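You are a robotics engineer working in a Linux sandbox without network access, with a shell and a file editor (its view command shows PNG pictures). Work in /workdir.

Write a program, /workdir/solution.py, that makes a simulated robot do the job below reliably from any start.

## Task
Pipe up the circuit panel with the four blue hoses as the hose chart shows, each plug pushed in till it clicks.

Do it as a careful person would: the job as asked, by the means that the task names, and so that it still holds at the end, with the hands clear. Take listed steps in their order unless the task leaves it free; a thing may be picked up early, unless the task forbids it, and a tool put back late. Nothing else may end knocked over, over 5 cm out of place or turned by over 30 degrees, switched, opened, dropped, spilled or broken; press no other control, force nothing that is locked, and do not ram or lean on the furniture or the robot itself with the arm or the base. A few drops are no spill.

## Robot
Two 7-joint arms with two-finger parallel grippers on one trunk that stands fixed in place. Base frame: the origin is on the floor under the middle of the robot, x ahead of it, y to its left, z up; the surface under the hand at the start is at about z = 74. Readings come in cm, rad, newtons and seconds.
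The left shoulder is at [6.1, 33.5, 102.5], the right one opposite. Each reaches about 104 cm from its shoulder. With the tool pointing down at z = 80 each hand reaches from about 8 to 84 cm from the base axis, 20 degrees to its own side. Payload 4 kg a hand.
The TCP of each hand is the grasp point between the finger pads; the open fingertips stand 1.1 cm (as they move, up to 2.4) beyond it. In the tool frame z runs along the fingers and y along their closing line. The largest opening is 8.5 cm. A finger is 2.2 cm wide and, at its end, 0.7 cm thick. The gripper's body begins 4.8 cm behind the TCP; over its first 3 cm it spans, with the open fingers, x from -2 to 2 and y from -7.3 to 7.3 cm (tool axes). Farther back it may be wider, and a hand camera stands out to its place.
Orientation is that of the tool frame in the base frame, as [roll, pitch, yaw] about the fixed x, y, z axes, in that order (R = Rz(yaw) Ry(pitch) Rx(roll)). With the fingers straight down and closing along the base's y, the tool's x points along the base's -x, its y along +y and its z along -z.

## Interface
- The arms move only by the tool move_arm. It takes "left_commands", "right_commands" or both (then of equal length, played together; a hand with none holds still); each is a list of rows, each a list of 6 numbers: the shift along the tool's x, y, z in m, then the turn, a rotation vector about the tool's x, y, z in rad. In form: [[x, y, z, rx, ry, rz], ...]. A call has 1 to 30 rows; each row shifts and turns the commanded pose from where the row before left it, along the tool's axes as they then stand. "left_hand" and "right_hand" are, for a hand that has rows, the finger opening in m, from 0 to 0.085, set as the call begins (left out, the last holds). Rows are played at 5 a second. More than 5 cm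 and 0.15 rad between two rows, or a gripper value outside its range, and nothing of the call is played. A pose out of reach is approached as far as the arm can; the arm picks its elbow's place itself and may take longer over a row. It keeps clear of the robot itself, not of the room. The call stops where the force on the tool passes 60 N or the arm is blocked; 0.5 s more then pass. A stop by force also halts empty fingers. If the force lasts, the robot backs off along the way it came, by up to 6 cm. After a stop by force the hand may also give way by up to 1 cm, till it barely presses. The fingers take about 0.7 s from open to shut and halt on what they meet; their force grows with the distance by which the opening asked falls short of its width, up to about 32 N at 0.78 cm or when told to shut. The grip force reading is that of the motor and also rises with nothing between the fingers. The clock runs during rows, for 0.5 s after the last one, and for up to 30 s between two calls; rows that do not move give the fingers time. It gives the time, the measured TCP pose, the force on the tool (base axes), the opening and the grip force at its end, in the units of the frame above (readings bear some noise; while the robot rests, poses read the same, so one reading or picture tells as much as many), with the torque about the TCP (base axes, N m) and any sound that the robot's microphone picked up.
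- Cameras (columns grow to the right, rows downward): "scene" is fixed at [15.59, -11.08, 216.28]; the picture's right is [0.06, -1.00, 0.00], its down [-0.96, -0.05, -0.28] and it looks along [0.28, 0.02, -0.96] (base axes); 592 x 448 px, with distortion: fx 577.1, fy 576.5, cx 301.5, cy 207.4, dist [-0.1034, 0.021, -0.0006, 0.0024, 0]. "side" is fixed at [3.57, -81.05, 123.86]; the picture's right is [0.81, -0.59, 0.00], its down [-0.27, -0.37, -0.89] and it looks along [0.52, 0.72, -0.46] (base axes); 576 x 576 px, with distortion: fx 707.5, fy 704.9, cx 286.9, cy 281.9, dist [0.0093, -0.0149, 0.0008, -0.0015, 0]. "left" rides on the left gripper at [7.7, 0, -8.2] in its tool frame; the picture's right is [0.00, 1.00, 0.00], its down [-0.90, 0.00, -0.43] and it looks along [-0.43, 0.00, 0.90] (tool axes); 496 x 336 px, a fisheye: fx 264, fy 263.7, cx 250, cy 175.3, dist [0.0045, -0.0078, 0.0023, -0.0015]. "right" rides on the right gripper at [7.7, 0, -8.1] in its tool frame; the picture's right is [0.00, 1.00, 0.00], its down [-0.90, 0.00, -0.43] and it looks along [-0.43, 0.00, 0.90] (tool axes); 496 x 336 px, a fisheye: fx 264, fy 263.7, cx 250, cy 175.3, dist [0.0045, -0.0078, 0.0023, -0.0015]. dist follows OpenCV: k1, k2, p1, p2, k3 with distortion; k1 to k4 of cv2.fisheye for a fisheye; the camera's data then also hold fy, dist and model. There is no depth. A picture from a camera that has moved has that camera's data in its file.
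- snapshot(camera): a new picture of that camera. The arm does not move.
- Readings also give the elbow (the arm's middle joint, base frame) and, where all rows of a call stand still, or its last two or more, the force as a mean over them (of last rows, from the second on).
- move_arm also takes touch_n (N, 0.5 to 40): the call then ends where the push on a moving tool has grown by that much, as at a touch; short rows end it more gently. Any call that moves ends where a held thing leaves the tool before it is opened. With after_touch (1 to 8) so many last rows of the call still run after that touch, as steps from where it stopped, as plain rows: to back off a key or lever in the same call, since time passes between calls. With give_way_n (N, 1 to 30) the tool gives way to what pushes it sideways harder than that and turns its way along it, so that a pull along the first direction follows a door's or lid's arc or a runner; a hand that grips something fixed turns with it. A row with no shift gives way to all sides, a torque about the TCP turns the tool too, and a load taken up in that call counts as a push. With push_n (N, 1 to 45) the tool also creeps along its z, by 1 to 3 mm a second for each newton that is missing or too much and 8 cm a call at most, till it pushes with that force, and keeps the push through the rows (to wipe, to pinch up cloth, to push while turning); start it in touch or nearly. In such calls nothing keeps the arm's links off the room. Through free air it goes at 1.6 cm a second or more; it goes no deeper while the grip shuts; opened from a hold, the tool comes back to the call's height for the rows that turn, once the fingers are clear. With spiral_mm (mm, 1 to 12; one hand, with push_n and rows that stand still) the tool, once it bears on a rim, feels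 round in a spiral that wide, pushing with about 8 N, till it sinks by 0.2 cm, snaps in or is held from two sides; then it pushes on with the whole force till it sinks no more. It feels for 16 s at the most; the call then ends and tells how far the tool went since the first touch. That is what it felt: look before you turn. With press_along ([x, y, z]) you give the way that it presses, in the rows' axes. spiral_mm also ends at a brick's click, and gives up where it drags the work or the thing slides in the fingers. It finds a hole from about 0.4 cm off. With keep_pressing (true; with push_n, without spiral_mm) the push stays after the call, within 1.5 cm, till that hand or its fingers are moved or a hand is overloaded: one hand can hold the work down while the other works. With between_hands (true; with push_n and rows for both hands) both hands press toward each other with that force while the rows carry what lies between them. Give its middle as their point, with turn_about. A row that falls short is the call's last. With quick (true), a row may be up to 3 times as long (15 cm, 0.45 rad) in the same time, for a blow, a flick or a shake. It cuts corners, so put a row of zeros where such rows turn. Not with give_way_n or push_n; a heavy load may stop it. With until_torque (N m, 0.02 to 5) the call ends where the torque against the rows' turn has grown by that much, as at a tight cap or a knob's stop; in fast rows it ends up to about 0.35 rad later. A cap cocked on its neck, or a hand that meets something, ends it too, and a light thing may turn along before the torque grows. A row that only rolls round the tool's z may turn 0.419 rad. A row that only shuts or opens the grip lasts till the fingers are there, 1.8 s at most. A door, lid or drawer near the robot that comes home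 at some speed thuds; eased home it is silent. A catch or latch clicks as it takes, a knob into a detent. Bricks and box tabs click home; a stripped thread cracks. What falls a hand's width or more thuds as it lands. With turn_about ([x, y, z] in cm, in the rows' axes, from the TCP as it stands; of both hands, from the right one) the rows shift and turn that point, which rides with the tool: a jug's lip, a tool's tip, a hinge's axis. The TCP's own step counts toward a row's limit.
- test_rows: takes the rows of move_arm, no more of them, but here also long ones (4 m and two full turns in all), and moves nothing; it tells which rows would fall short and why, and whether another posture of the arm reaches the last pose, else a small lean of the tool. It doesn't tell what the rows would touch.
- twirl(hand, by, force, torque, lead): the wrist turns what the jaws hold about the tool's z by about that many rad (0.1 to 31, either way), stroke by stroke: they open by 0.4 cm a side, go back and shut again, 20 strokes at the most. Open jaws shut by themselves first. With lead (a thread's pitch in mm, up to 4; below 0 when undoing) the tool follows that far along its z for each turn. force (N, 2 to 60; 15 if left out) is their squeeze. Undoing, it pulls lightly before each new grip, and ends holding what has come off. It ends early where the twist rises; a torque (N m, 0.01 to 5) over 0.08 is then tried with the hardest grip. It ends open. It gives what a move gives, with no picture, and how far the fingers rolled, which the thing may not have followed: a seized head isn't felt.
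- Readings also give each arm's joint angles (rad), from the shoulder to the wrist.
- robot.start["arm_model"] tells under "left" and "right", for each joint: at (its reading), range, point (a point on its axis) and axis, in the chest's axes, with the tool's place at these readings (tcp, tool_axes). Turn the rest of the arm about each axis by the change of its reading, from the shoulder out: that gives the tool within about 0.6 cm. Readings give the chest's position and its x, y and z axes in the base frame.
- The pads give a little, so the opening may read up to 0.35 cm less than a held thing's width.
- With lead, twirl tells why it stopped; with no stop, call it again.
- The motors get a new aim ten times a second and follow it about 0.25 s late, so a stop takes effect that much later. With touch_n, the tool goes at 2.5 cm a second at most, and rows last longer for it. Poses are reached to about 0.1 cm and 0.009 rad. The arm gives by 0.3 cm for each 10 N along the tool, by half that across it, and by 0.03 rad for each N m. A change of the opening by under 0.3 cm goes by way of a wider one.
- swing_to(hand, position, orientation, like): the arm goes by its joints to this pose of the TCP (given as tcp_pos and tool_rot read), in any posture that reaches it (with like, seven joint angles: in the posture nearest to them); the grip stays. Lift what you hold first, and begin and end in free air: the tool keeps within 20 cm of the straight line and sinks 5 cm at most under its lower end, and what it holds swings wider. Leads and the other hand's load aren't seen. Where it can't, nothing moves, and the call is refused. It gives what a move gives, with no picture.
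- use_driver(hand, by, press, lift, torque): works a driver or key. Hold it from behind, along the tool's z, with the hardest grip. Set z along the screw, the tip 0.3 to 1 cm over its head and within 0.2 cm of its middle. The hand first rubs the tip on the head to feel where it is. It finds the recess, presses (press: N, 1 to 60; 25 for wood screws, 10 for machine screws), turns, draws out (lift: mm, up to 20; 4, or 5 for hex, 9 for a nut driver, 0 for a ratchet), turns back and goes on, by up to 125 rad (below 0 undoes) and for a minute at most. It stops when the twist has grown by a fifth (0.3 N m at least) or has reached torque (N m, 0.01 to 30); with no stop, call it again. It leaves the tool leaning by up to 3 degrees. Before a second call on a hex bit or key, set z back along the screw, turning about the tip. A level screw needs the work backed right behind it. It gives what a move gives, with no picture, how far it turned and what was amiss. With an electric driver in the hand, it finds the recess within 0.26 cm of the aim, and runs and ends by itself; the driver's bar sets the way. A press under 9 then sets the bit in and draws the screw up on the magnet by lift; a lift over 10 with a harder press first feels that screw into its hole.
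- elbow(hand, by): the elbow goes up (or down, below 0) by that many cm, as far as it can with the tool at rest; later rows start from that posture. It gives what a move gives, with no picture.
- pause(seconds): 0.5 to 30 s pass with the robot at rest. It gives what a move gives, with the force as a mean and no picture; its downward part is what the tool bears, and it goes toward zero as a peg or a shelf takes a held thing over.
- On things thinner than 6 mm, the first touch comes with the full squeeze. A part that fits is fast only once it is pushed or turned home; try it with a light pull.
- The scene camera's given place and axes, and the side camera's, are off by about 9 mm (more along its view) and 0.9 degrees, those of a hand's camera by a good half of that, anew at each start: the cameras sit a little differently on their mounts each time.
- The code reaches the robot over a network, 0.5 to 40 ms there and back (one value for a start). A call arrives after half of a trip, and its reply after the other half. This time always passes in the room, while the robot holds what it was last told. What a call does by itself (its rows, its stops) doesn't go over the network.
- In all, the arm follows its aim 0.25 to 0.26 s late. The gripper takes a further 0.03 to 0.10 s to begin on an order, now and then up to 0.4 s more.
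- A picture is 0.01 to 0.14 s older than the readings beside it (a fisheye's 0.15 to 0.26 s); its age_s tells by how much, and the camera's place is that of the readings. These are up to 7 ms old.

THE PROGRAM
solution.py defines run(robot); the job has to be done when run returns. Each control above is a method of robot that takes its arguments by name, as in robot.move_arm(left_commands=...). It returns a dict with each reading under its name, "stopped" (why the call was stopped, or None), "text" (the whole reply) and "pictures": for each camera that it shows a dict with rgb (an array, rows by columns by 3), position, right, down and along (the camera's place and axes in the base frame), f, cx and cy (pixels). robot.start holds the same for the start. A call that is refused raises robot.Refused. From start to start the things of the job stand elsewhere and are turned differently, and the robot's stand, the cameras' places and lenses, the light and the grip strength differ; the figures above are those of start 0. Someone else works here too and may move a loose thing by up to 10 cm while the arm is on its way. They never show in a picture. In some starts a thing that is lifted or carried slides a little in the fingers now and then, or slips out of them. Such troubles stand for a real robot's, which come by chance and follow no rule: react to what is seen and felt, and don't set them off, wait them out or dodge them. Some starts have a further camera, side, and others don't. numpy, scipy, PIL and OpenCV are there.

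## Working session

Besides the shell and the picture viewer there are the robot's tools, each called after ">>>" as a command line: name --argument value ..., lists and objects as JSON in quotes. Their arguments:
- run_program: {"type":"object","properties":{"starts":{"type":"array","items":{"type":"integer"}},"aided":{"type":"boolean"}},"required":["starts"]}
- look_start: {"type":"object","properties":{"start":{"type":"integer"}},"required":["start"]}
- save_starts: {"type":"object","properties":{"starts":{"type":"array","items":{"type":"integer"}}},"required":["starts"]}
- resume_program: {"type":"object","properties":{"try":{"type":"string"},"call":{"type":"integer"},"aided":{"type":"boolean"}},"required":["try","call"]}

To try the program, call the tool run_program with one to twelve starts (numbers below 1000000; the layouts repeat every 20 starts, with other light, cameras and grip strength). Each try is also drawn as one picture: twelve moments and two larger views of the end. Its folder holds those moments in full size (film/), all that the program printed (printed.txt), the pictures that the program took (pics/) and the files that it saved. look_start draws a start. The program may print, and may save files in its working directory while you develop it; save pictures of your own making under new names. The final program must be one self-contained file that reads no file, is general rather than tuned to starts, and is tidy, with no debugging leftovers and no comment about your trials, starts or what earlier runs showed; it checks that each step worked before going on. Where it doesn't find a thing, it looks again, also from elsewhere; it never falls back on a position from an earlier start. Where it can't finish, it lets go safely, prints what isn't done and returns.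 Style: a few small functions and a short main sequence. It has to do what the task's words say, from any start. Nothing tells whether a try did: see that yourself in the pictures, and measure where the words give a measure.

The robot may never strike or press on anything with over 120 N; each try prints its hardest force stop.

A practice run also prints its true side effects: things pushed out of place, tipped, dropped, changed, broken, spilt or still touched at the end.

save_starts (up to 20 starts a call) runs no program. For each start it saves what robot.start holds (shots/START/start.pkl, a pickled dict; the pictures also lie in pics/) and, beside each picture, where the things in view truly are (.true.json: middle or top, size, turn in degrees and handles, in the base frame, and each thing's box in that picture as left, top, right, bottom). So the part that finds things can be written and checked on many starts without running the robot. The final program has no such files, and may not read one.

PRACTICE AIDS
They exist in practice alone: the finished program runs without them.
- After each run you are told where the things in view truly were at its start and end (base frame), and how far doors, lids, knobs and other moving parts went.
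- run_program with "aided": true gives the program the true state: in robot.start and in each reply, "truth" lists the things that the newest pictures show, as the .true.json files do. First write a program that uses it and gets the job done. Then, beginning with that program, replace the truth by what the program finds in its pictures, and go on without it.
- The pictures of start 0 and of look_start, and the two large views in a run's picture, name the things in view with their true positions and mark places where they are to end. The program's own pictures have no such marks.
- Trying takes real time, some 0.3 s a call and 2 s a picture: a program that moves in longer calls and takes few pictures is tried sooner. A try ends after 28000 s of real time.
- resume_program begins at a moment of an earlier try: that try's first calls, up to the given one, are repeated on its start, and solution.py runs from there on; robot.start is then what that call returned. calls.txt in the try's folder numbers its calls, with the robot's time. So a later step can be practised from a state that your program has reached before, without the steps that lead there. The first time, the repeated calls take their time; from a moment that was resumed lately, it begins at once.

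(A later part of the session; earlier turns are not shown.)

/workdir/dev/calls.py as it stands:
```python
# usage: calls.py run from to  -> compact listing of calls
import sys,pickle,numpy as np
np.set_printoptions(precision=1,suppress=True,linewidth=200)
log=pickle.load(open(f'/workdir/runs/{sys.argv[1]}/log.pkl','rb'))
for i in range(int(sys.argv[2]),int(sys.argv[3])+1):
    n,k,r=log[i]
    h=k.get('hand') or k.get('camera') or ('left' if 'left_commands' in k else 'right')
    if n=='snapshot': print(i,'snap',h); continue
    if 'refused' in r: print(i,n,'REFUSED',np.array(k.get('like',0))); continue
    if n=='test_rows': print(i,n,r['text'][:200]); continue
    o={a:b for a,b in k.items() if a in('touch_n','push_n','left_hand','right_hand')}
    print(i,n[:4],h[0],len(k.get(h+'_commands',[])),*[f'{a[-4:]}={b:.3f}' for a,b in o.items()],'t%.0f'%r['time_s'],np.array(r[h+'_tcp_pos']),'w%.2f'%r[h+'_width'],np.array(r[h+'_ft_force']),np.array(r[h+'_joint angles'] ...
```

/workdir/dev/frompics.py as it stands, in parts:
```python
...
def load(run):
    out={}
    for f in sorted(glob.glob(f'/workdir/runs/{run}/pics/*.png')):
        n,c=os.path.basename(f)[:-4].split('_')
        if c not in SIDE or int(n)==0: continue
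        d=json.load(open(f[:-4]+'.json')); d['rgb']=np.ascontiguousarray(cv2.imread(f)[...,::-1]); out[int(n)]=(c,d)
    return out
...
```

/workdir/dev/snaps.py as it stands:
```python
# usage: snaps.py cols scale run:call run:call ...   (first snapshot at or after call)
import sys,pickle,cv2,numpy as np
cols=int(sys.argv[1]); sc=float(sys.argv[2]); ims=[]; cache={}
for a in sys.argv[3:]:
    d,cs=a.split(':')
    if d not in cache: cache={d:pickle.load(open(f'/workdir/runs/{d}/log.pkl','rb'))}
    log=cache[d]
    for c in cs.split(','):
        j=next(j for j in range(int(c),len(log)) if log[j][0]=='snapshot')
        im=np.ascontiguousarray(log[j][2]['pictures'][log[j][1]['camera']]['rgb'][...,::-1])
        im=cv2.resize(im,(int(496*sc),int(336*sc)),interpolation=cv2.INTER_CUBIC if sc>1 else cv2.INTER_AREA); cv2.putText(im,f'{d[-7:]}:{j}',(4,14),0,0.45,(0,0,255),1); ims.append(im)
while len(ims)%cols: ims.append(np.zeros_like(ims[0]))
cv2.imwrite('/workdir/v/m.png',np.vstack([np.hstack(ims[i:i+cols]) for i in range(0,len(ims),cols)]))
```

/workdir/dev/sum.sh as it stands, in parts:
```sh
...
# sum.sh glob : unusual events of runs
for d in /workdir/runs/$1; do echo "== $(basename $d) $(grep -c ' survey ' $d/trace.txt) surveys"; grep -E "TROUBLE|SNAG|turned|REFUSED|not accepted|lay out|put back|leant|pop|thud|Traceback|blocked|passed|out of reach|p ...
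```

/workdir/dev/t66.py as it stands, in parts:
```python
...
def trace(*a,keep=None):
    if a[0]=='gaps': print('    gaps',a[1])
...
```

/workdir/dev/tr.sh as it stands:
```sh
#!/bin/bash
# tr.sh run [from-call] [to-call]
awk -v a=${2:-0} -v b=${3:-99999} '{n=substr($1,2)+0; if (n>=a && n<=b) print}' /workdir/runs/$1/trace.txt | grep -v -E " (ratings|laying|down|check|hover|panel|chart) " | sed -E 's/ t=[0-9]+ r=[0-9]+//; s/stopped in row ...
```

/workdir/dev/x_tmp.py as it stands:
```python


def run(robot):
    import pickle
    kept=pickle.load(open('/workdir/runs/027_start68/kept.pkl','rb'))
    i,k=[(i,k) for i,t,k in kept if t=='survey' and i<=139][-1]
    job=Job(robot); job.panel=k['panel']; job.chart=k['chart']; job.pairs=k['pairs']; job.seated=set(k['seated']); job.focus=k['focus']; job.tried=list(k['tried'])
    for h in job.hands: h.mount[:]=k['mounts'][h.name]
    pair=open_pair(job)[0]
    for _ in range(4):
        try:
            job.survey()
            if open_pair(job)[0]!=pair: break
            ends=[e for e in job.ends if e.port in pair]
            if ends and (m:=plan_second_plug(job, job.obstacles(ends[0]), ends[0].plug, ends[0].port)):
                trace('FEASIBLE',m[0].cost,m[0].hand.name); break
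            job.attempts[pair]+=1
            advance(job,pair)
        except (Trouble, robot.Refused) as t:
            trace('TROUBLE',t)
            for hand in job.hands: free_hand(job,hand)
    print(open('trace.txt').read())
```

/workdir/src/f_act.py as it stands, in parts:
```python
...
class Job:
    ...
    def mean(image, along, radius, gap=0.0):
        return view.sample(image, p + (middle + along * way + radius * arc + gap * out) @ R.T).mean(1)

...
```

```bash
cd /workdir; W=190 dev/tr.sh 034_start112 0 300 | grep -v " width "
```

```text
#31 survey right 0 [8,-30,162,0]0 [6,-34,162,0]0 [-4,-40,210,0]2 [-2,-44,210,0]2 [-12,17,167,0]4 [-11,22,165,0]5 [-4,37,207,0]6
#33 lift 6.1 [ 6.3 -34.36 0.65 162.1 0. ] 38
#42 lay B [ 13.59 -32.86 0.65 296. 0. ] 3.7 180.0 top 180 [-0.05 0.15 -0.48 1.02 0.22 1.63 -0.36]
#46 held -0.02 0.93 0.87 1.3
#49 pushed [ 0.09 0. -0.68] [] 4.1
#52 held -0.2 12.11 0.88 1.3
#53 turned 45
#60 pushed [-0.07 -0. -1.01] [] 6.5
#63 held -0.24 16.06 0.87 1.3
#63 TROUBLE the plug has turned too far in the fingers
#63 put back None
#64 > move_arm the force on the tool changed by as much as was asked
#74 survey left 0 [-12,17,169,0]0 [-11,22,168,0]0 [13,-34,278,0]2 [-4,-40,211,0]3 [-4,37,204,0]4 [-2,-44,210,0]3
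#76 lift 5.14 [-11.09 21.95 0.65 167.62 0. ] 22
#84 swing_to REFUSED it found no way there; nothing moved
#87 lay B [-3.24 25.83 0.65 96. 0. ] 19.99 75.0 top 135 [-2.19 0.47 -1.86 1.29 -0.15 1.7 1.11]
#91 held 0.23 -2.02 0.75 1.29
#93 > move_arm the force on the tool changed by as much as was asked
#93 TROUBLE the way to the port is barred
#94 put back [13.62 39.97 0.65 40. 0. ]
#96 > move_arm the force on the tool changed by as much as was asked
#105 survey left 0 [-4,37,204,0]0 [12,38,2,0]1 [-6,42,204,0]0 [-4,22,136,-17]1 [0,-5,276,-81]4
#107 lift 6.98 [ -6.35 41.65 0.65 204.5 0. ] 38
#116 lay B [ 5.39 25.53 0.65 80. 0. ] 16.61 240.0 top 240 [ 0.56 0.11 0.42 1.06 0.32 1.82 -1.09]
#120 held -0.07 -1.28 0.62 1.25
#122 > move_arm the force on the tool changed by as much as was asked
#122 TROUBLE the way to the port is barred
#123 put back [-10.44 10.25 0.65 264. 0. ]
#134 survey left 0 [-10,10,275,-25]0 [7,28,64,0]0 [12,38,2,0]2 [-4,22,140,-19]2 [-4,-40,213,0]4 [13,-34,278,0]5 [-2,-44,210,0]4
#136 lay out left 4.12 [11.98 37.63 0.65 2.49 0. ] [ -8.53 35.41 0.65 136. 0. ] True
#145 > move_arm the force on the tool changed by as much as was asked
#154 survey left 0 [7,28,66,0]0 [-8,34,83,0]1 [-10,10,274,-25]0 [-4,22,141,-18]1
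#156 lay out left 4.05 [-7.96 34.28 0.65 83.16 0. ] [ -4.34 35.26 0.65 168. 0. ] True
#173 survey left 0 [-4,36,185,-17]0 [-11,10,274,-25]1 [6,28,69,0]1 [-5,22,142,-18]0 [-4,-40,215,0]4 [-2,-43,119,27]4
#175 lift 6.32 [ -4.08 36.39 0.68 184.58 -17.46] 38
#183 swing_to REFUSED it found no way there; nothing moved
#186 lay B [-3.24 25.83 0.65 96. 0. ] 16.38 105.0 top 165 [-2.06 0.53 -2.36 1.33 0.39 1.78 0.12]
#190 held 0.14 -5.68 0.61 1.19
#192 > move_arm the force on the tool changed by as much as was asked
#192 TROUBLE the way to the port is barred
#193 put back [ -8.56 47.18 0.65 104. 0. ]
#204 survey left 0 [3,28,58,-17]0 [-3,26,338,0]1 [-8,47,107,0]1 [-10,10,275,-26]0 [0,-5,263,-75]4
#206 lay out left 7.97 [ -2.84 25.73 0.65 338.09 0. ] [ -6.23 24.71 0.65 280. 0. ] True
#223 survey left 0 [3,28,58,-15]0 [-6,25,330,0]1 [-10,10,275,-26]0 [-7,48,118,0]1 [-4,-40,211,0]4 [-2,-43,128,31]4
#225 lift 7.95 [ -6.67 48.38 0.65 117.81 0. ] 22
#234 lay B [-3.24 25.83 0.65 96. 0. ] 20.76 75.0 top 135 [-2.22 0.43 -1.81 1.29 -0.2 1.71 1.18]
#238 held 0.19 -3.36 0.65 1.23
#240 > move_arm the force on the tool changed by as much as was asked
#240 TROUBLE the way to the port is barred
#241 put back [ 6.41 45.6 0.65 64. 0. ]
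#252 survey left 0 [3,28,58,-15]0 [6,46,84,0]1 [-12,23,274,0]1 [-10,10,275,-27]0 [0,-4,273,0]4
#254 lift 6.76 [-12.1 22.59 0.65 273.68 0. ] 38
#261 TROUBLE no arm gets there
#262 put back [ -4.64 28.04 1.85 -86.4 -45. ]
#273 survey left 0 [3,28,58,-16]0 [-6,29,309,0]1 [-10,10,275,-27]0 [-5,35,337,0]1 [-4,-40,213,0]4 [-2,-43,116,31]4
#275 lift 8.47 [ -5.6 28.68 0.65 309.26 0. ] 22
#283 swing_to REFUSED it found no way there; nothing moved
#283 not accepted left [-2.19 0.47 -1.86 1.29 -0.15 1.7 1.11]
#284 swing_to REFUSED it found no way there; nothing moved
#284 not accepted left [-2.04 0.65 -2.05 1.29 0.1 1.68 0.86]
#285 swing_to REFUSED it found no way there; nothing moved
#285 not accepted left [-2.31 0.19 -1.48 1.29 -0.49 1.84 1.49]
#286 swing_to REFUSED it found no way there; nothing moved
#286 not accepted left [-2.4 0.53 -2.13 1.4 -0.12 1.69 1.03]
#287 swing_to REFUSED it found no way there; nothing moved
#287 not accepted left [-2.2 0.67 -2.25 1.41 0.07 1.67 0.78]
#289 lay B [ -6.77 22.17 0.65 104. 0. ] 25.09 60.0 top 120 [-1.95 0.67 -2.05 1.26 0.05 1.81 1. ]
#293 held -0.06 -0.67 0.72 1.19
#295 > move_arm the force on the tool changed by as much as was asked
#295 TROUBLE the way to the port is barred
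#296 put back [-2.95 43.83 0.65 80. 0. ]
```

```bash
cd /workdir; python dev/calls.py 034_start112 44 66 | cut -c1-330; grep -h " pushed " runs/034_*/trace.txt | sed -E 's/.* pushed //' | head -30; grep -h " pushed " runs/0[23]*/trace.txt | grep -v snap | sed -E 's/.* pushed //'
```

```text
44 move r 21 t155 [40.3  8.3 90.8] w1.30 [-0.1 -0.6 -0.1]   
45 move r 3 t157 [40.   8.1 86.7] w1.30 [-0.4 -0.1  0. ]   
46 snap right
47 test_rows every row is in reach
48 move r 6 ch_n=10.000 t158 [40.1  8.2 84.5] w1.30 [-0.1 -0.1  0.2]   
49 move r 2 sh_n=20.000 t162 [40.2  8.2 82.1] w1.30 [ 0.2  0.  -0.7]  d from two sides; the commanded pose is now the measured one 
50 move r 3 t164 [40.2  8.2 84.2] w1.30 [ 0.4  0.  -0.2]   
51 move r 2 t165 [40.   8.3 86.4] w1.30 [ 0.7  0.1 -0.8]   
52 snap right
53 test_rows every row is in reach
54 move r 10 ch_n=10.000 t167 [40.5  6.5 84. ] w1.30 [-0.4 -0.5 -0.2]   
55 move r 1 ch_n=3.000 t168 [40.4  6.5 83.5] w1.30 [-0.5  0.4  0.4]   
56 move r 8 ch_n=4.000 t170 [40.4  6.6 83.6] w1.30 [-0.4 -0.1 -0.7]   
57 move r 8 ch_n=4.000 t172 [40.5  6.4 83.5] w1.30 [1.2 0.7 0. ]   
58 move r 8 ch_n=4.000 t174 [40.3  6.5 83.5] w1.30 [-0.8  0.4  0.1]   
59 move r 8 ch_n=4.000 t177 [40.4  6.7 83.6] w1.30 [0.2 0.  0.6]   
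60 move r 2 sh_n=20.000 t183 [40.4  6.5 81.3] w1.30 [0.5 0.5 0.3]  d from two sides; the commanded pose is now the measured one 
61 move r 3 t184 [40.3  6.6 83.4] w1.30 [-0.6 -0.3 -0.1]   
62 move r 7 t186 [39.7  8.3 86. ] w1.30 [-1.1 -0.6  0.1]   
63 snap right
64 move r 18 ch_n=4.000 t190 [39.9  8.2 82.1] w1.30 [ 1.7  1.6 -4. ]  ose now lies on the row's line, as far along as the tool got 
65 move r 1 hand=0.024 t191 [39.8  8.3 82.4] w2.40 [-1.4  0.9 -0.3]   
66 move r 9 t193 [ 39.7   8.1 100.3] w2.40 [-0.3 -0.4  0.2]   
[-0.17  0.05 -0.38] ['heard: snap'] 4.5
[ 0.1  -0.07 -0.46] ['heard: snap'] 4.5
[-0.1   0.12 -0.51] ['heard: snap'] 4.6
[ 0.07 -0.25 -0.33] ['heard: snap'] 5.5
[ 0.05  0.18 -0.21] ['heard: snap'] 4.3
[ 0.01  0.15 -0.26] ['heard: snap'] 6.7
[-0.07 -0.13 -1.03] ['heard: snap'] 5.9
[ 0.    0.05 -0.13] ['heard: snap'] 4.4
[-0.12 -0.   -0.33] ['heard: snap'] 4.2
[ 0.05 -0.22 -0.16] ['heard: snap'] 4.1
[ 0.05 -0.07 -0.51] ['heard: snap'] 4.8
[ 0.07 -0.17 -0.28] ['heard: snap'] 4.1
[-0.04  0.17 -0.03] ['heard: snap'] 4.1
[ 0.06  0.17 -0.16] ['heard: snap'] 4.2
[-0.09 -0.09 -0.35] ['heard: snap'] 4.4
[ 0.03  0.11 -0.08] ['heard: snap'] 4.0
[-0.02 -0.17 -0.13] ['heard: snap'] 3.7
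[ 0.11  0.1  -0.11] ['heard: snap'] 3.9
[-0.17 -0.19 -0.03] ['heard: snap'] 4.1
[-0.15 -0.18  0.02] ['heard: snap'] 3.8
[-0.02 -0.19 -0.26] ['heard: snap'] 4.1
[ 0.01  0.22 -0.22] ['heard: snap'] 4.3
[ 0.08  0.11 -0.26] ['heard: snap'] 4.1
[ 0.04  0.19 -0.27] ['heard: snap'] 4.1
[ 0.09  0.   -0.68] [] 4.1
[-0.07 -0.   -1.01] [] 6.5
[-0.13  0.14 -0.62] ['heard: snap'] 5.4
[-0.04 -0.07 -0.42] ['heard: snap'] 4.3
[ 0.02  0.14 -0.49] ['heard: snap'] 4.6
[-0.02  0.15 -0.72] ['heard: snap'] 5.1
[ 0.2   0.03 -0.49] [] 4.2
[ 0.04  0.06 -0.48] [] 9.9
[-0.03  0.09 -1.1 ] [] 5.9
[-0.09  0.05 -1.07] [] 6.2
[ 0.03 -0.13 -0.75] [] 17.7
[ 0.1  -0.28 -2.01] [] 8.9
[ 0.44  0.46 -0.38] [] 6.7
[-0.05 -0.22 -1.03] [] 6.4
[-0.   -0.09 -1.14] [] 3.8
[-0.12 -0.36 -2.15] [] 7.4
[ 0.18 -0.19  0.13] [] 4.1
[-0.11 -0.13 -0.05] [] 17.9
[ 0.25  0.16 -0.5 ] [] 4.3
[ 0.1   0.03 -0.54] [] 6.5
[ 0.12  0.   -0.42] [] 5.5
[0.04 0.28 0.38] [] 3.6
[ 0.09  0.   -0.68] [] 4.1
[-0.07 -0.   -1.01] [] 6.5
[ 0.03 -0.05 -0.8 ] [] 4.2
[-0.07 -0.14 -1.07] [] 6.0
[-0.   -0.16 -0.86] [] 6.1
[ 0.05 -0.02 -0.81] [] 3.7
[ 0.05 -0.03 -0.83] [] 3.9
```

```bash
cd /workdir; W=170 dev/tr.sh 034_start112 300 1000 | grep -v -E " width | held |REFUSED|not accepted"
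```

```text
#307 survey left 0 [3,28,58,-16]0 [-3,39,287,0]1 [-12,25,226,0]1 [-10,10,267,-27]0
#309 lift 5.44 [-11.78 24.69 0.65 226.18 0. ] 38
#320 lay B [-3.24 25.83 0.65 96. 0. ] 19.97 105.0 top 165 [-2.06 0.53 -2.36 1.33 0.39 1.78 0.12]
#326 > move_arm the force on the tool changed by as much as was asked
#326 TROUBLE the way to the port is barred
#327 put back [-11.48 46.23 0.65 112. 0. ]
#329 > move_arm the force on the tool changed by as much as was asked
#338 survey left 0 [3,28,59,-17]0 [-4,25,337,0]1 [-11,43,84,0]1 [-10,11,269,-28]0 [0,-5,268,41]4
#340 lay out left 6.99 [ -4.01 25.46 0.65 336.74 0. ] [ -9.76 26.84 0.65 264. 0. ] True
#348 > move_arm the force on the tool changed by as much as was asked
#357 survey left 0 [3,28,59,-18]0 [-10,27,289,21]1 [-10,10,270,-26]0
#359 lay out left 5.47 [ 3.1 27.79 0.93 59.39 -17.91] [ -2.35 30.49 0.65 128. 0. ] True
#367 > move_arm the force on the tool changed by as much as was asked
#376 survey left 0 [-11,27,289,18]0 [-2,31,116,0]1 [-9,12,254,-20]1 [-4,-39,114,33]3
#378 lift 4.96 [ -8.68 11.54 0.96 253.81 -20.32] 38
#389 lay B [-3.24 25.83 0.65 96. 0. ] 23.13 105.0 top 165 [-2.06 0.53 -2.36 1.33 0.39 1.78 0.12]
#395 > move_arm the force on the tool changed by as much as was asked
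#395 TROUBLE the way to the port is barred
#396 put back [-11.48 5.43 0.65 248. 0. ]
#399 > move_arm the force on the tool changed by as much as was asked
#409 survey right 0 [13,-34,277,0]0 [-4,-40,210,0]1 [-2,-44,209,0]1 [-11,7,222,0]3 [-3,23,77,-23]3
#411 lift 3.48 [ 12.51 -33.57 0.65 276.54 0. ] 22
#418 TROUBLE the plug was lost or caught on the way
#427 survey left 0 [-11,7,221,0]0 [-4,-40,210,0]1 [17,-28,228,0]2 [-2,-44,210,0]1 [-3,23,71,-14]0 [-11,27,289,18]5
#430 lay out right 10.4 [ -1.88 -44.21 0.65 209.91 0. ] [ 3.88 -29.7 0.65 144. 0. ] True
#438 > move_arm the force on the tool changed by as much as was asked
#447 survey right 0 [4,-30,144,0]0 [-4,-40,200,0]0 [17,-28,226,0]2 [-11,7,223,0]3 [-3,23,77,-23]3
#449 lift 3.17 [ 16.57 -28.27 0.65 225.79 0. ] 22
#456 TROUBLE the plug was lost or caught on the way
#465 survey left 0 [-11,7,221,0]0 [4,-30,143,0]1 [-4,-40,200,0]1 [-11,27,289,19]3 [-3,23,71,-15]0
#468 lay out right 10.21 [ -3.9 -39.98 0.65 199.77 0. ] [ 12.7 -27.56 0.65 104. 0. ] True
#485 survey right 0 [8,-30,72,0]0 [14,-28,43,0]0 [-11,7,224,0]2 [29,-26,251,0]3 [-3,23,78,-24]2 [-11,27,288,18]5
#487 lay out right 7.02 [ 14.46 -28.08 0.65 42.85 0. ] [ -2.04 -42.68 0.65 144. 0. ] True
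#495 > move_arm the force on the tool changed by as much as was asked
#504 survey right 0 [9,-30,107,0]0 [-2,-43,145,0]0 [-11,7,224,0]2
#506 lift 7.87 [ -1.99 -42.67 0.65 144.9 0. ] 38
#515 lay FRONT [ 3.51 -39.77 0.65 256. 0. ] 1.75 135.0 top 135 [ 1.09 0.03 0.55 1.14 0.37 1.85 -1.2 ]
#522 pushed [-0.13 0.14 -0.62] ['heard: snap'] 5.4
#534 survey right 1 [4,-34,254,0]FRONT [-11,7,224,0]1
#536 second right 2.57 270.0 30 [ 0.18 0.5 -0.42 1.48 0.37 1.42 0.62]
#548 pushed [-0.04 -0.07 -0.42] ['heard: snap'] 4.3
#561 survey left 2 [-11,27,289,18]0 [-11,7,219,0]1 [-3,22,71,-18]1 [29,-26,263,-8]3
#563 lift 9.91 [-10.54 26.9 0.95 289.02 17.5 ] 22
#578 lay A [ -6.77 27.17 0.65 104. 0. ] 10.26 90.0 top 150 [-2.37 0.69 -2.32 1.44 0.14 1.61 0.64]
#585 pushed [ 0.02 0.14 -0.49] ['heard: snap'] 4.6
#597 survey left 3 [-11,21,175,0]A [-4,23,71,-17]1 [-11,7,219,0]2 [29,-26,254,0]3 [-17,9,244,-35]2 [-18,12,86,0]1
#599 second left 4.28 75.0 30 [-0.53 0.21 -0.59 1.91 0.12 1.33 -0.03]
#611 pushed [-0.02 0.15 -0.72] ['heard: snap'] 5.1
#623 survey left 4 [-11,7,219,0]0 [-4,23,71,-16]0 [29,-26,252,0]2
#625 lay out left 14.71 [-5.04 18.22 1.8 67.58 0. ] [-12.08 -11.09 0.65 272. 0. ] False
#628 > move_arm the force on the tool changed by as much as was asked
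#634 > move_arm ['heard: thud,thud']
#641 survey left 4
#648 survey left 4
#655 survey left 4 [29,-26,253,0]0
#663 survey right 4
#671 survey left 4
#678 survey left 4 [29,-26,255,0]0
#686 survey right 4
#694 survey left 4
#701 survey left 4 [29,-26,257,0]0
#709 survey right 4
#717 survey left 4
#724 survey left 4 [29,-26,257,0]0
#732 survey right 4
#739 survey right 4
#747 survey left 4 [29,-26,257,0]0
#755 survey right 4 [29,-26,252,0]0
#757 lay out right 8.41 [ 25.36 -19.19 0.55 -41.01 0. ] [ 13.74 -25.68 0.65 216. 0. ] False
#773 survey right 4 [9,-32,266,-29]0
#775 lift 5.23 [ 8.73 -31.86 0.93 265.73 -28.91] 30
#782 TROUBLE the plug was lost or caught on the way
#791 survey left 4 [0,-33,317,0]0
#794 lay out right 10.49 [ 0.13 -33.24 0.65 317.17 0. ] [ 4.11 -40.56 0.65 248. 0. ] True
#811 survey right 4 [4,-40,302,0]0 [0,-5,250,-76]0
#813 lay out right 3.78 [ 3.76 -40.19 0.65 302.4 0. ] [ 8.82 -38.86 0.65 264. 0. ] True
#830 survey right 4 [9,-39,306,0]0
#832 lay out right 3.38 [ 8.51 -38.65 0.65 306.21 0. ] [ -1.07 -37.71 0.65 232. 0. ] True
#849 survey right 4 [-1,-37,282,0]0
#851 lift 3.87 [ -1.25 -37.28 0.65 282.29 0. ] 30
#858 TROUBLE the plug was lost or caught on the way
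#867 survey right 4 [9,-43,345,0]0
#869 lay out right 4.1 [ 8.92 -42.64 0.65 345.04 0. ] [ 11.03 -40.41 0.65 248. 0. ] True
#886 survey right 4 [11,-40,297,0]0
#888 lay out right 3.48 [ 10.81 -40.07 0.65 297.19 0. ] [ 0.61 -40.46 0.65 240. 0. ] True
#896 > move_arm the force on the tool changed by as much as was asked
#905 survey right 4 [0,-40,275,-18]0
#907 lift 5.07 [ 0.44 -40.31 0.81 275.4 -17.72] 30
#914 TROUBLE the plug was lost or caught on the way
#922 survey right 4 [-1,-36,183,0]0
#924 lift 3.18 [ -0.98 -35.63 0.65 183.44 0. ] 38
#931 TROUBLE the plug was lost or caught on the way
#939 survey right 4
```

```bash
cd /workdir; cat dev/calls.py; cat dev/mkx.py; cat dev/build.py; for d in runs/0[23]*; do [ -f $d/trace.txt ] && echo -n "$(basename $d):$(grep -c ' survey ' $d/trace.txt) "; done; echo; grep -c " pushed " runs/0[23]*/trace.txt | awk -F: '{s+=$2} END {print s}'; grep " pushed " runs/0[23]*/trace.txt | grep -v snap | sed -E 's/ t=[0-9]+ r=[0-9]+//' | cut -c1-110
```

```text
# usage: calls.py run from to  -> compact listing of calls
import sys,pickle,numpy as np
np.set_printoptions(precision=1,suppress=True,linewidth=200)
log=pickle.load(open(f'/workdir/runs/{sys.argv[1]}/log.pkl','rb'))
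for i in range(int(sys.argv[2]),int(sys.argv[3])+1):
    n,k,r=log[i]
    h=k.get('hand') or k.get('camera') or ('left' if 'left_commands' in k else 'right')
    if n=='snapshot': print(i,'snap',h); continue
    if 'refused' in r: print(i,n,'REFUSED',np.array(k.get('like',0))); continue
    if n=='test_rows': print(i,n,r['text'][:200]); continue
    o={a:b for a,b in k.items() if a in('touch_n','push_n','left_hand','right_hand')}
    print(i,n[:4],h[0],len(k.get(h+'_commands',[])),*[f'{a[-4:]}={b:.3f}' for a,b in o.items()],'t%.0f'%r['time_s'],np.array(r[h+'_tcp_pos']),'w%.2f'%r[h+'_width'],np.array(r[h+'_ft_force']),np.array(r[h+'_joint angles']) if len(sys.argv)>4 else '',(r['stopped'] or '')[-60:],[l for l in r['text'].splitlines() if l.startswith('heard')] or '')
# mkx.py RUN CALL STEPS : solution.py that restores the job as at that survey and goes on for some steps
import sys,os
run,call,steps=sys.argv[1:4]
open('/workdir/dev/x_tmp.py','w').write(f'''

def run(robot):
    import pickle
    kept=pickle.load(open('/workdir/runs/{run}/kept.pkl','rb'))
    i,k=[(i,k) for i,t,k in kept if t=='survey' and i<={call}][-1]
    job=Job(robot); job.panel=k['panel']; job.chart=k['chart']; job.pairs=k['pairs']; job.seated=set(k['seated']); job.focus=k['focus']; job.tried=list(k['tried'])
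    for h in job.hands: h.mount[:]=k['mounts'][h.name]
    pair=open_pair(job)[0]
    for _ in range({steps}):
        try:
            job.survey()
            if open_pair(job)[0]!=pair: break
            ends=[e for e in job.ends if e.port in pair]
            if ends and (m:=plan_second_plug(job, job.obstacles(ends[0]), ends[0].plug, ends[0].port)):
                trace('FEASIBLE',m[0].cost,m[0].hand.name); break
            job.attempts[pair]+=1
            advance(job,pair)
        except (Trouble, robot.Refused) as t:
            trace('TROUBLE',t)
            for hand in job.hands: free_hand(job,hand)
    print(open('trace.txt').read())
''')
os.system('python /workdir/dev/build.py /workdir/dev/x_tmp.py')
import sys,glob,re
src=''.join(open(f).read() for f in sorted(glob.glob('/workdir/src/*.py')))
if sys.argv[1:]==['final']:
    src=''.join(l for l in src.splitlines(True) if not l.rstrip().endswith('#D'))
else:
    for f in sys.argv[1:]: src+=open(f).read()
    src+=open('/workdir/dev/hook.py').read()
open('/workdir/solution.py','w').write(src); compile(src,'solution.py','exec'); print(len(src.splitlines()),'lines')
021_start76:0 022_start76:0 023_start56:0 025_start76:0 026_start56:0 027_start60:9 027_start61:10 027_start67:11 027_start68:22 027_start69:13 027_start71:10 027_start73:9 027_start77:10 027_start90:9 027_start92:9 027_start94:12 027_start96:9 029_start114:21 029_start119:14 029_start36:9 029_start62:9 029_start63:10 029_start64:10 029_start65:9 029_start66:9 029_start75:9 029_start78:10 029_start80:9 029_start88:9 030_start114:2 031_start68:4 033_start85:7 034_start105:9 034_start109:9 034_start110:9 034_start112:50 034_start116:9 034_start128:11 034_start134:12 034_start139:11 034_start93:12 034_start95:9 034_start97:10 034_start98:9 
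310
runs/027_start60/trace.txt:#162 pushed [ 0.2   0.03 -0.49] [] 4.2
runs/027_start61/trace.txt:#188 pushed [ 0.04  0.06 -0.48] [] 9.9
runs/027_start61/trace.txt:#199 pushed [-0.03  0.09 -1.1 ] [] 5.9
runs/027_start61/trace.txt:#210 pushed [-0.09  0.05 -1.07] [] 6.2
runs/027_start68/trace.txt:#75 pushed [ 0.03 -0.13 -0.75] [] 17.7
runs/027_start68/trace.txt:#86 pushed [ 0.1  -0.28 -2.01] [] 8.9
runs/027_start68/trace.txt:#343 pushed [ 0.44  0.46 -0.38] [] 6.7
runs/027_start68/trace.txt:#376 pushed [-0.05 -0.22 -1.03] [] 6.4
runs/027_start68/trace.txt:#387 pushed [-0.   -0.09 -1.14] [] 3.8
runs/027_start68/trace.txt:#398 pushed [-0.12 -0.36 -2.15] [] 7.4
runs/027_start90/trace.txt:#50 pushed [ 0.18 -0.19  0.13] [] 4.1
runs/027_start92/trace.txt:#188 pushed [-0.11 -0.13 -0.05] [] 17.9
runs/029_start119/trace.txt:#51 pushed [ 0.25  0.16 -0.5 ] [] 4.3
runs/029_start65/trace.txt:#167 pushed [ 0.1   0.03 -0.54] [] 6.5
runs/029_start65/trace.txt:#178 pushed [ 0.12  0.   -0.42] [] 5.5
runs/029_start75/trace.txt:#188 pushed [0.04 0.28 0.38] [] 3.6
runs/034_start112/trace.txt:#49 pushed [ 0.09  0.   -0.68] [] 4.1
runs/034_start112/trace.txt:#60 pushed [-0.07 -0.   -1.01] [] 6.5
runs/034_start93/trace.txt:#162 pushed [ 0.03 -0.05 -0.8 ] [] 4.2
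runs/034_start93/trace.txt:#173 pushed [-0.07 -0.14 -1.07] [] 6.0
runs/034_start93/trace.txt:#281 pushed [-0.   -0.16 -0.86] [] 6.1
runs/034_start93/trace.txt:#292 pushed [ 0.05 -0.02 -0.81] [] 3.7
runs/034_start93/trace.txt:#303 pushed [ 0.05 -0.03 -0.83] [] 3.9
```

```bash
cd /workdir; cat > dev/t70.py <<'E'
import sys,pickle,numpy as np,re
for run in sys.argv[1:]:
    log=pickle.load(open(f'/workdir/runs/{run}/log.pkl','rb'))
    for i,(n,k,r) in enumerate(log):
        if n=='move_arm' and 'spiral_mm' in k:
            h='left' if 'left_commands' in k else 'right'
            print(run[-3:],i,'snap' in r['text'],'g%.1f w%.2f'%(r[h+'_grip_force'],r[h+'_width']),(r['stopped'] or '')[:210].replace('; the commanded pose is now the measured one',''))
E
python dev/t70.py 034_start112 034_start93 034_start95; W=150 dev/tr.sh 034_start93 140 330 | grep -v " width "
```

```text
112 49 False g22.1 w1.30 stopped in row 2 (right hand): it sank and bears again, or is held from two sides
112 60 False g21.2 w1.30 stopped in row 2 (right hand): it sank and bears again, or is held from two sides
112 522 True g23.4 w1.18 stopped in row 2 (right hand): it sank and bears again, or is held from two sides
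112 548 True g22.3 w1.19 stopped in row 2 (right hand): it sank and bears again, or is held from two sides
112 585 True g20.5 w1.23 stopped in row 2 (left hand): it sank and bears again, or is held from two sides
112 611 True g24.7 w1.21 stopped in row 2 (left hand): it sank and bears again, or is held from two sides
t93 49 True g16.8 w1.29 stopped in row 2 (right hand): it sank and bears again, or is held from two sides
t93 75 True g16.1 w1.19 stopped in row 2 (right hand): it sank and bears again, or is held from two sides
t93 105 True g19.4 w1.28 stopped in row 2 (right hand): it sank and bears again, or is held from two sides
t93 131 True g19.7 w1.17 stopped in row 2 (right hand): it sank and bears again, or is held from two sides
t93 162 False g16.9 w1.30 stopped in row 2 (left hand): it sank and bears again, or is held from two sides
t93 173 False g17.0 w1.30 stopped in row 2 (left hand): it sank and bears again, or is held from two sides
t93 206 True g16.8 w1.29 stopped in row 2 (left hand): it sank and bears again, or is held from two sides
t93 251 True g18.8 w1.23 stopped in row 2 (left hand): it sank and bears again, or is held from two sides
t93 281 False g17.5 w1.28 stopped in row 2 (left hand): it sank and bears again, or is held from two sides
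t93 292 False g17.1 w1.28 stopped in row 2 (left hand): it sank and bears again, or is held from two sides
t93 303 False g16.6 w1.28 stopped in row 2 (left hand): it sank and bears again, or is held from two sides
t93 332 True g19.9 w1.19 stopped in row 2 (left hand): it sank and bears again, or is held from two sides
t93 358 True g17.6 w1.23 stopped in row 2 (left hand): it sank and bears again, or is held from two sides
t95 49 True g25.7 w1.25 stopped in row 2 (right hand): it sank and bears again, or is held from two sides
t95 75 True g30.3 w1.20 stopped in row 2 (right hand): it sank and bears again, or is held from two sides
t95 105 True g28.0 w1.27 stopped in row 2 (right hand): it sank and bears again, or is held from two sides
t95 131 True g34.1 w1.19 stopped in row 2 (right hand): it sank and bears again, or is held from two sides
t95 162 True g30.2 w1.27 stopped in row 2 (left hand): it sank and bears again, or is held from two sides
t95 188 True g33.5 w1.19 stopped in row 2 (left hand): it sank and bears again, or is held from two sides
t95 218 True g33.8 w1.29 stopped in row 2 (left hand): it sank and bears again, or is held from two sides
t95 244 True g30.3 w1.21 stopped in row 2 (left hand): it sank and bears again, or is held from two sides
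#144 survey left 4 [-6,34,188,0]0 [-13,22,186,0]1 [-7,39,188,0]0 [-12,17,187,0]1
#146 lift 4.01 [-12.71 22.19 0.65 186. 0. ] 38
#155 lay REAR [ 7.75 34.15 0.65 96. 0. ] 8.42 240.0 top 240 [-0.08 0.01 -0.03 1.16 0.33 1.75 -0.91]
#159 held 0.09 -0.5 0.83 1.3
#162 pushed [ 0.03 -0.05 -0.8 ] [] 4.2
#165 held -0.08 11.92 0.88 1.3
#173 pushed [-0.07 -0.14 -1.07] [] 6.0
#176 held -0.23 14.89 0.86 1.3
#176 TROUBLE the plug has turned too far in the fingers
#177 put back [-11.67 23.83 0.65 208. 0. ]
#188 survey left 4 [6,38,78,0]0 [-11,25,256,0]0 [-6,34,189,0]2 [-7,39,188,0]2
#190 lift 4.4 [-11.09 24.76 0.65 256.19 0. ] 38
#199 lay REAR [ 7.75 34.15 0.65 96. 0. ] 10.45 195.0 top 255 [-0.62 0.19 -0.86 1.02 0.56 1.92 -1.32]
#203 held 0.3 -0.29 0.72 1.29
#206 pushed [-0.19 -0.03 -0.75] ['heard: snap'] 4.9
#218 survey left 5 [9,27,108,0]REAR [-6,34,184,0]1 [-7,39,189,0]1
#220 lay out left 4.26 [ 8.77 26.86 0.65 108.3 0. ] [ 12. 32.31 0.65 128. 0. ] True
#228 > move_arm the force on the tool changed by as much as was asked
#237 survey left 5 [-7,39,188,0]0 [-6,34,183,0]0 [11,32,122,0]REAR
#239 second left 5.11 90.0 38 [-0.65 0.64 -0.96 1.48 0.69 1.51 0.62]
#248 held 0.06 0.17 0.72 1.23
#251 pushed [-0.02 0.18 -0.46] ['heard: snap'] 5.1
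#263 survey left 6 [-7,39,188,0]0 [-6,34,183,0]0
#265 lift 5.7 [ -7.02 38.71 0.65 187.89 0. ] 38
#274 lay AIR [ 4.62 39.58 0.65 104. 0. ] 3.83 255.0 top 255 [ 0.72 0.02 0.92 1.16 0.33 1.78 -1. ]
#278 held 0.12 0.36 0.91 1.28
#281 pushed [-0. -0.16 -0.86] [] 6.1
#284 held -0.04 11.24 0.89 1.28
#285 turned -30
#292 pushed [ 0.05 -0.02 -0.81] [] 3.7
#295 held -0.07 13.27 0.9 1.28
#296 turned -30
#303 pushed [ 0.05 -0.03 -0.83] [] 3.9
#304 TROUBLE the plug does not click
#304 put back None
#305 > move_arm the force on the tool changed by as much as was asked
#314 survey left 6 [4,41,119,0]0
#316 lift 4.47 [ 3.85 41.42 0.65 119. 0. ] 30
#325 lay AIR [11.54 40.31 0.65 88. 0. ] 8.59 120.0 top 180 [-1.77 0.09 -1.01 1.19 -0.28 1.52 0.73]
#329 held 0.25 -0.47 0.81 1.19
```

```bash
cd /workdir; python dev/snaps.py 3 1.0 034_start112:46,52,63
```

```text
(no output)
```

View /workdir/v/m.png

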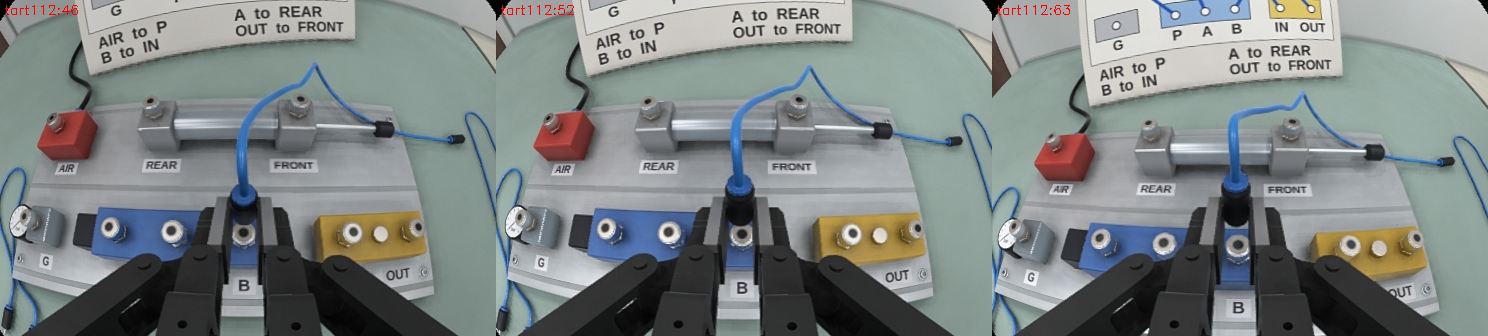

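```bash
cd /workdir; cat > dev/t71.py <<'E'
import glob,re,numpy as np,pickle
rows=[]
for d in sorted(glob.glob('/workdir/runs/029*')+glob.glob('/workdir/runs/034*')):
    slant=None;first=True
    try: log=pickle.load(open(d+'/log.pkl','rb'))
    except Exception as e: log=None
    for l in open(d+'/trace.txt'):
        m=re.match(r'#(\d+) t=\d+ r=\d+ (\w+) (.*)',l)
        if not m: continue
        c,t,rest=int(m[1]),m[2],m[3]
        f=lambda s:[float(x) for x in re.findall(r'-?\d+\.?\d*',s)]
        if t=='lift': slant=f(rest)[-1];kind='first';first=True
        if t=='second': slant=f(rest)[2];kind='second';first=True
        if t=='width': w0,g=f(rest)[:2]
        if t=='down': down=f(rest)[:3]
        if t=='held': off,tilt,sc,w=f(rest)[:4]
        if t=='pushed':
            dz=f(rest)[2]
            if first: rows.append((d[-3:],kind,slant,g,w0,w,off,tilt,down[2],dz,'snap' in rest))
            first=False
    del log
import collections
A=np.array([r[2:] for r in rows],float)
for s in (38,30,22):
  for lo,hi in ((1,1.22),(1.22,1.27),(1.27,1.4)):
    for glo,ghi in ((0,24),(24,60)):
        m=(A[:,0]==s)&(A[:,3]>=lo)&(A[:,3]<hi)&(A[:,1]>=glo)&(A[:,1]<ghi)
        if m.sum(): print(s,'w',lo,hi,'g',glo,ghi,'n',m.sum(),'dz %.2f'%A[m,7].mean(),'min %.2f'%A[m,7].min(),'off %.2f'%A[m,4].mean(),'fail',int((1-A[m,8]).sum()))
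for r in rows:
    if not r[-1] or r[-2]<-0.7: print(r)
print(collections.Counter((r[1],r[2],r[5]>=1.27) for r in rows))
E
python dev/t71.py
```

```text
38 w 1 1.22 g 0 24 n 17 dz -0.25 min -0.90 off 0.03 fail 0
38 w 1 1.22 g 24 60 n 40 dz -0.14 min -0.49 off 0.03 fail 1
38 w 1.22 1.27 g 0 24 n 16 dz -0.48 min -0.93 off 0.07 fail 0
38 w 1.22 1.27 g 24 60 n 17 dz -0.26 min -0.77 off 0.05 fail 0
38 w 1.27 1.4 g 0 24 n 29 dz -0.75 min -1.10 off 0.04 fail 4
38 w 1.27 1.4 g 24 60 n 36 dz -0.32 min -1.03 off 0.05 fail 0
30 w 1 1.22 g 0 24 n 6 dz -0.44 min -0.91 off 0.03 fail 0
30 w 1 1.22 g 24 60 n 6 dz -0.25 min -0.72 off 0.03 fail 0
30 w 1.22 1.27 g 24 60 n 2 dz -0.14 min -0.21 off 0.18 fail 0
30 w 1.27 1.4 g 0 24 n 3 dz -0.52 min -0.54 off 0.07 fail 1
30 w 1.27 1.4 g 24 60 n 4 dz -0.42 min -0.52 off 0.05 fail 0
22 w 1 1.22 g 0 24 n 5 dz -0.22 min -0.38 off 0.01 fail 0
22 w 1 1.22 g 24 60 n 3 dz -0.23 min -0.28 off 0.12 fail 0
22 w 1.22 1.27 g 0 24 n 3 dz -0.42 min -0.44 off -0.00 fail 0
22 w 1.22 1.27 g 24 60 n 2 dz -0.14 min -0.20 off -0.05 fail 0
22 w 1.27 1.4 g 0 24 n 3 dz -0.56 min -0.61 off 0.07 fail 0
('119', 'first', 38.0, 16.9, 1.29, 1.29, 0.03, -0.17, 0.01, -0.5, False)
('119', 'first', 38.0, 20.0, 1.29, 1.29, -0.11, 1.95, 0.11, -1.03, True)
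('119', 'second', 38.0, 20.4, 1.2, 1.2, -0.1, 2.71, 0.11, -0.9, True)
('119', 'first', 38.0, 16.7, 1.28, 1.28, 0.06, -0.46, 0.03, -0.97, True)
('119', 'second', 30.0, 18.3, 1.18, 1.18, -0.05, -0.71, 0.12, -0.91, True)
('119', 'first', 38.0, 16.3, 1.3, 1.23, 0.01, 1.12, -0.01, -0.91, True)
('119', 'second', 38.0, 18.5, 1.22, 1.22, -0.06, -0.21, 0.11, -0.73, True)
('t36', 'first', 38.0, 23.1, 1.28, 1.28, -0.07, 0.63, 0.04, -0.9, True)
('t36', 'first', 38.0, 27.0, 1.26, 1.26, 0.2, 0.4, 0.04, -0.77, True)
('t36', 'first', 38.0, 21.7, 1.25, 1.25, 0.2, 0.49, -0.04, -0.84, True)
('t62', 'first', 38.0, 24.1, 1.29, 1.29, 0.01, 0.9, -0.02, -0.71, True)
('t62', 'first', 38.0, 24.0, 1.28, 1.28, 0.02, -0.24, 0.09, -0.88, True)
('t65', 'first', 30.0, 18.6, 1.28, 1.28, 0.05, 0.21, -0.07, -0.54, False)
('t65', 'first', 38.0, 19.5, 1.28, 1.28, -0.0, 2.63, 0.13, -0.81, True)
('t75', 'second', 38.0, 29.6, 1.2, 1.2, 0.14, -0.17, -0.09, 0.38, False)
('t78', 'second', 38.0, 18.9, 1.33, 1.33, -0.06, 0.5, 0.03, -1.07, True)
('t78', 'first', 38.0, 19.9, 1.29, 1.29, 0.04, -0.64, -0.01, -0.89, True)
('t78', 'first', 38.0, 20.2, 1.26, 1.26, 0.17, -0.49, -0.05, -0.81, True)
('t78', 'first', 38.0, 19.3, 1.26, 1.26, 0.08, 2.1, 0.01, -0.93, True)
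('t80', 'first', 38.0, 18.7, 1.33, 1.3, 0.12, -0.88, -0.02, -0.87, True)
('t88', 'first', 38.0, 17.4, 1.29, 1.29, -0.01, -0.51, 0.1, -0.98, True)
('t88', 'first', 38.0, 17.0, 1.28, 1.28, 0.01, -0.01, 0.11, -0.9, True)
('105', 'first', 38.0, 25.7, 1.28, 1.28, -0.13, 0.74, 0.11, -1.03, True)
('112', 'first', 38.0, 21.1, 1.3, 1.3, -0.02, 0.93, 0.1, -0.68, False)
('112', 'second', 30.0, 24.9, 1.21, 1.21, -0.06, 0.34, 0.12, -0.72, True)
('116', 'first', 38.0, 18.4, 1.31, 1.31, 0.07, -0.2, 0.1, -0.72, True)
('t93', 'first', 38.0, 16.7, 1.29, 1.29, -0.07, -0.41, 0.09, -1.03, True)
('t93', 'second', 38.0, 16.3, 1.31, 1.31, 0.17, -3.81, -0.11, -0.95, True)
('t93', 'first', 38.0, 19.4, 1.28, 1.28, 0.02, -0.21, 0.01, -1.1, True)
('t93', 'first', 38.0, 17.0, 1.3, 1.3, 0.09, -0.5, 0.07, -0.8, False)
('t93', 'first', 38.0, 16.8, 1.29, 1.29, 0.3, -0.29, -0.04, -0.75, True)
('t93', 'first', 38.0, 16.5, 1.28, 1.28, 0.12, 0.36, -0.0, -0.86, False)
('t97', 'first', 38.0, 22.0, 1.28, 1.28, 0.01, 0.01, 0.03, -0.74, True)
('t98', 'first', 38.0, 28.3, 1.27, 1.27, 0.03, 0.23, -0.04, -0.71, True)
Counter({('second', 38.0, False): 67, ('first', 38.0, True): 59, ('first', 38.0, False): 23, ('second', 30.0, False): 10, ('second', 22.0, False): 9, ('second', 38.0, True): 6, ('first', 30.0, True): 5, ('first', 22.0, False): 4, ('first', 30.0, False): 4, ('first', 22.0, True): 3, ('second', 30.0, True): 2})
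```

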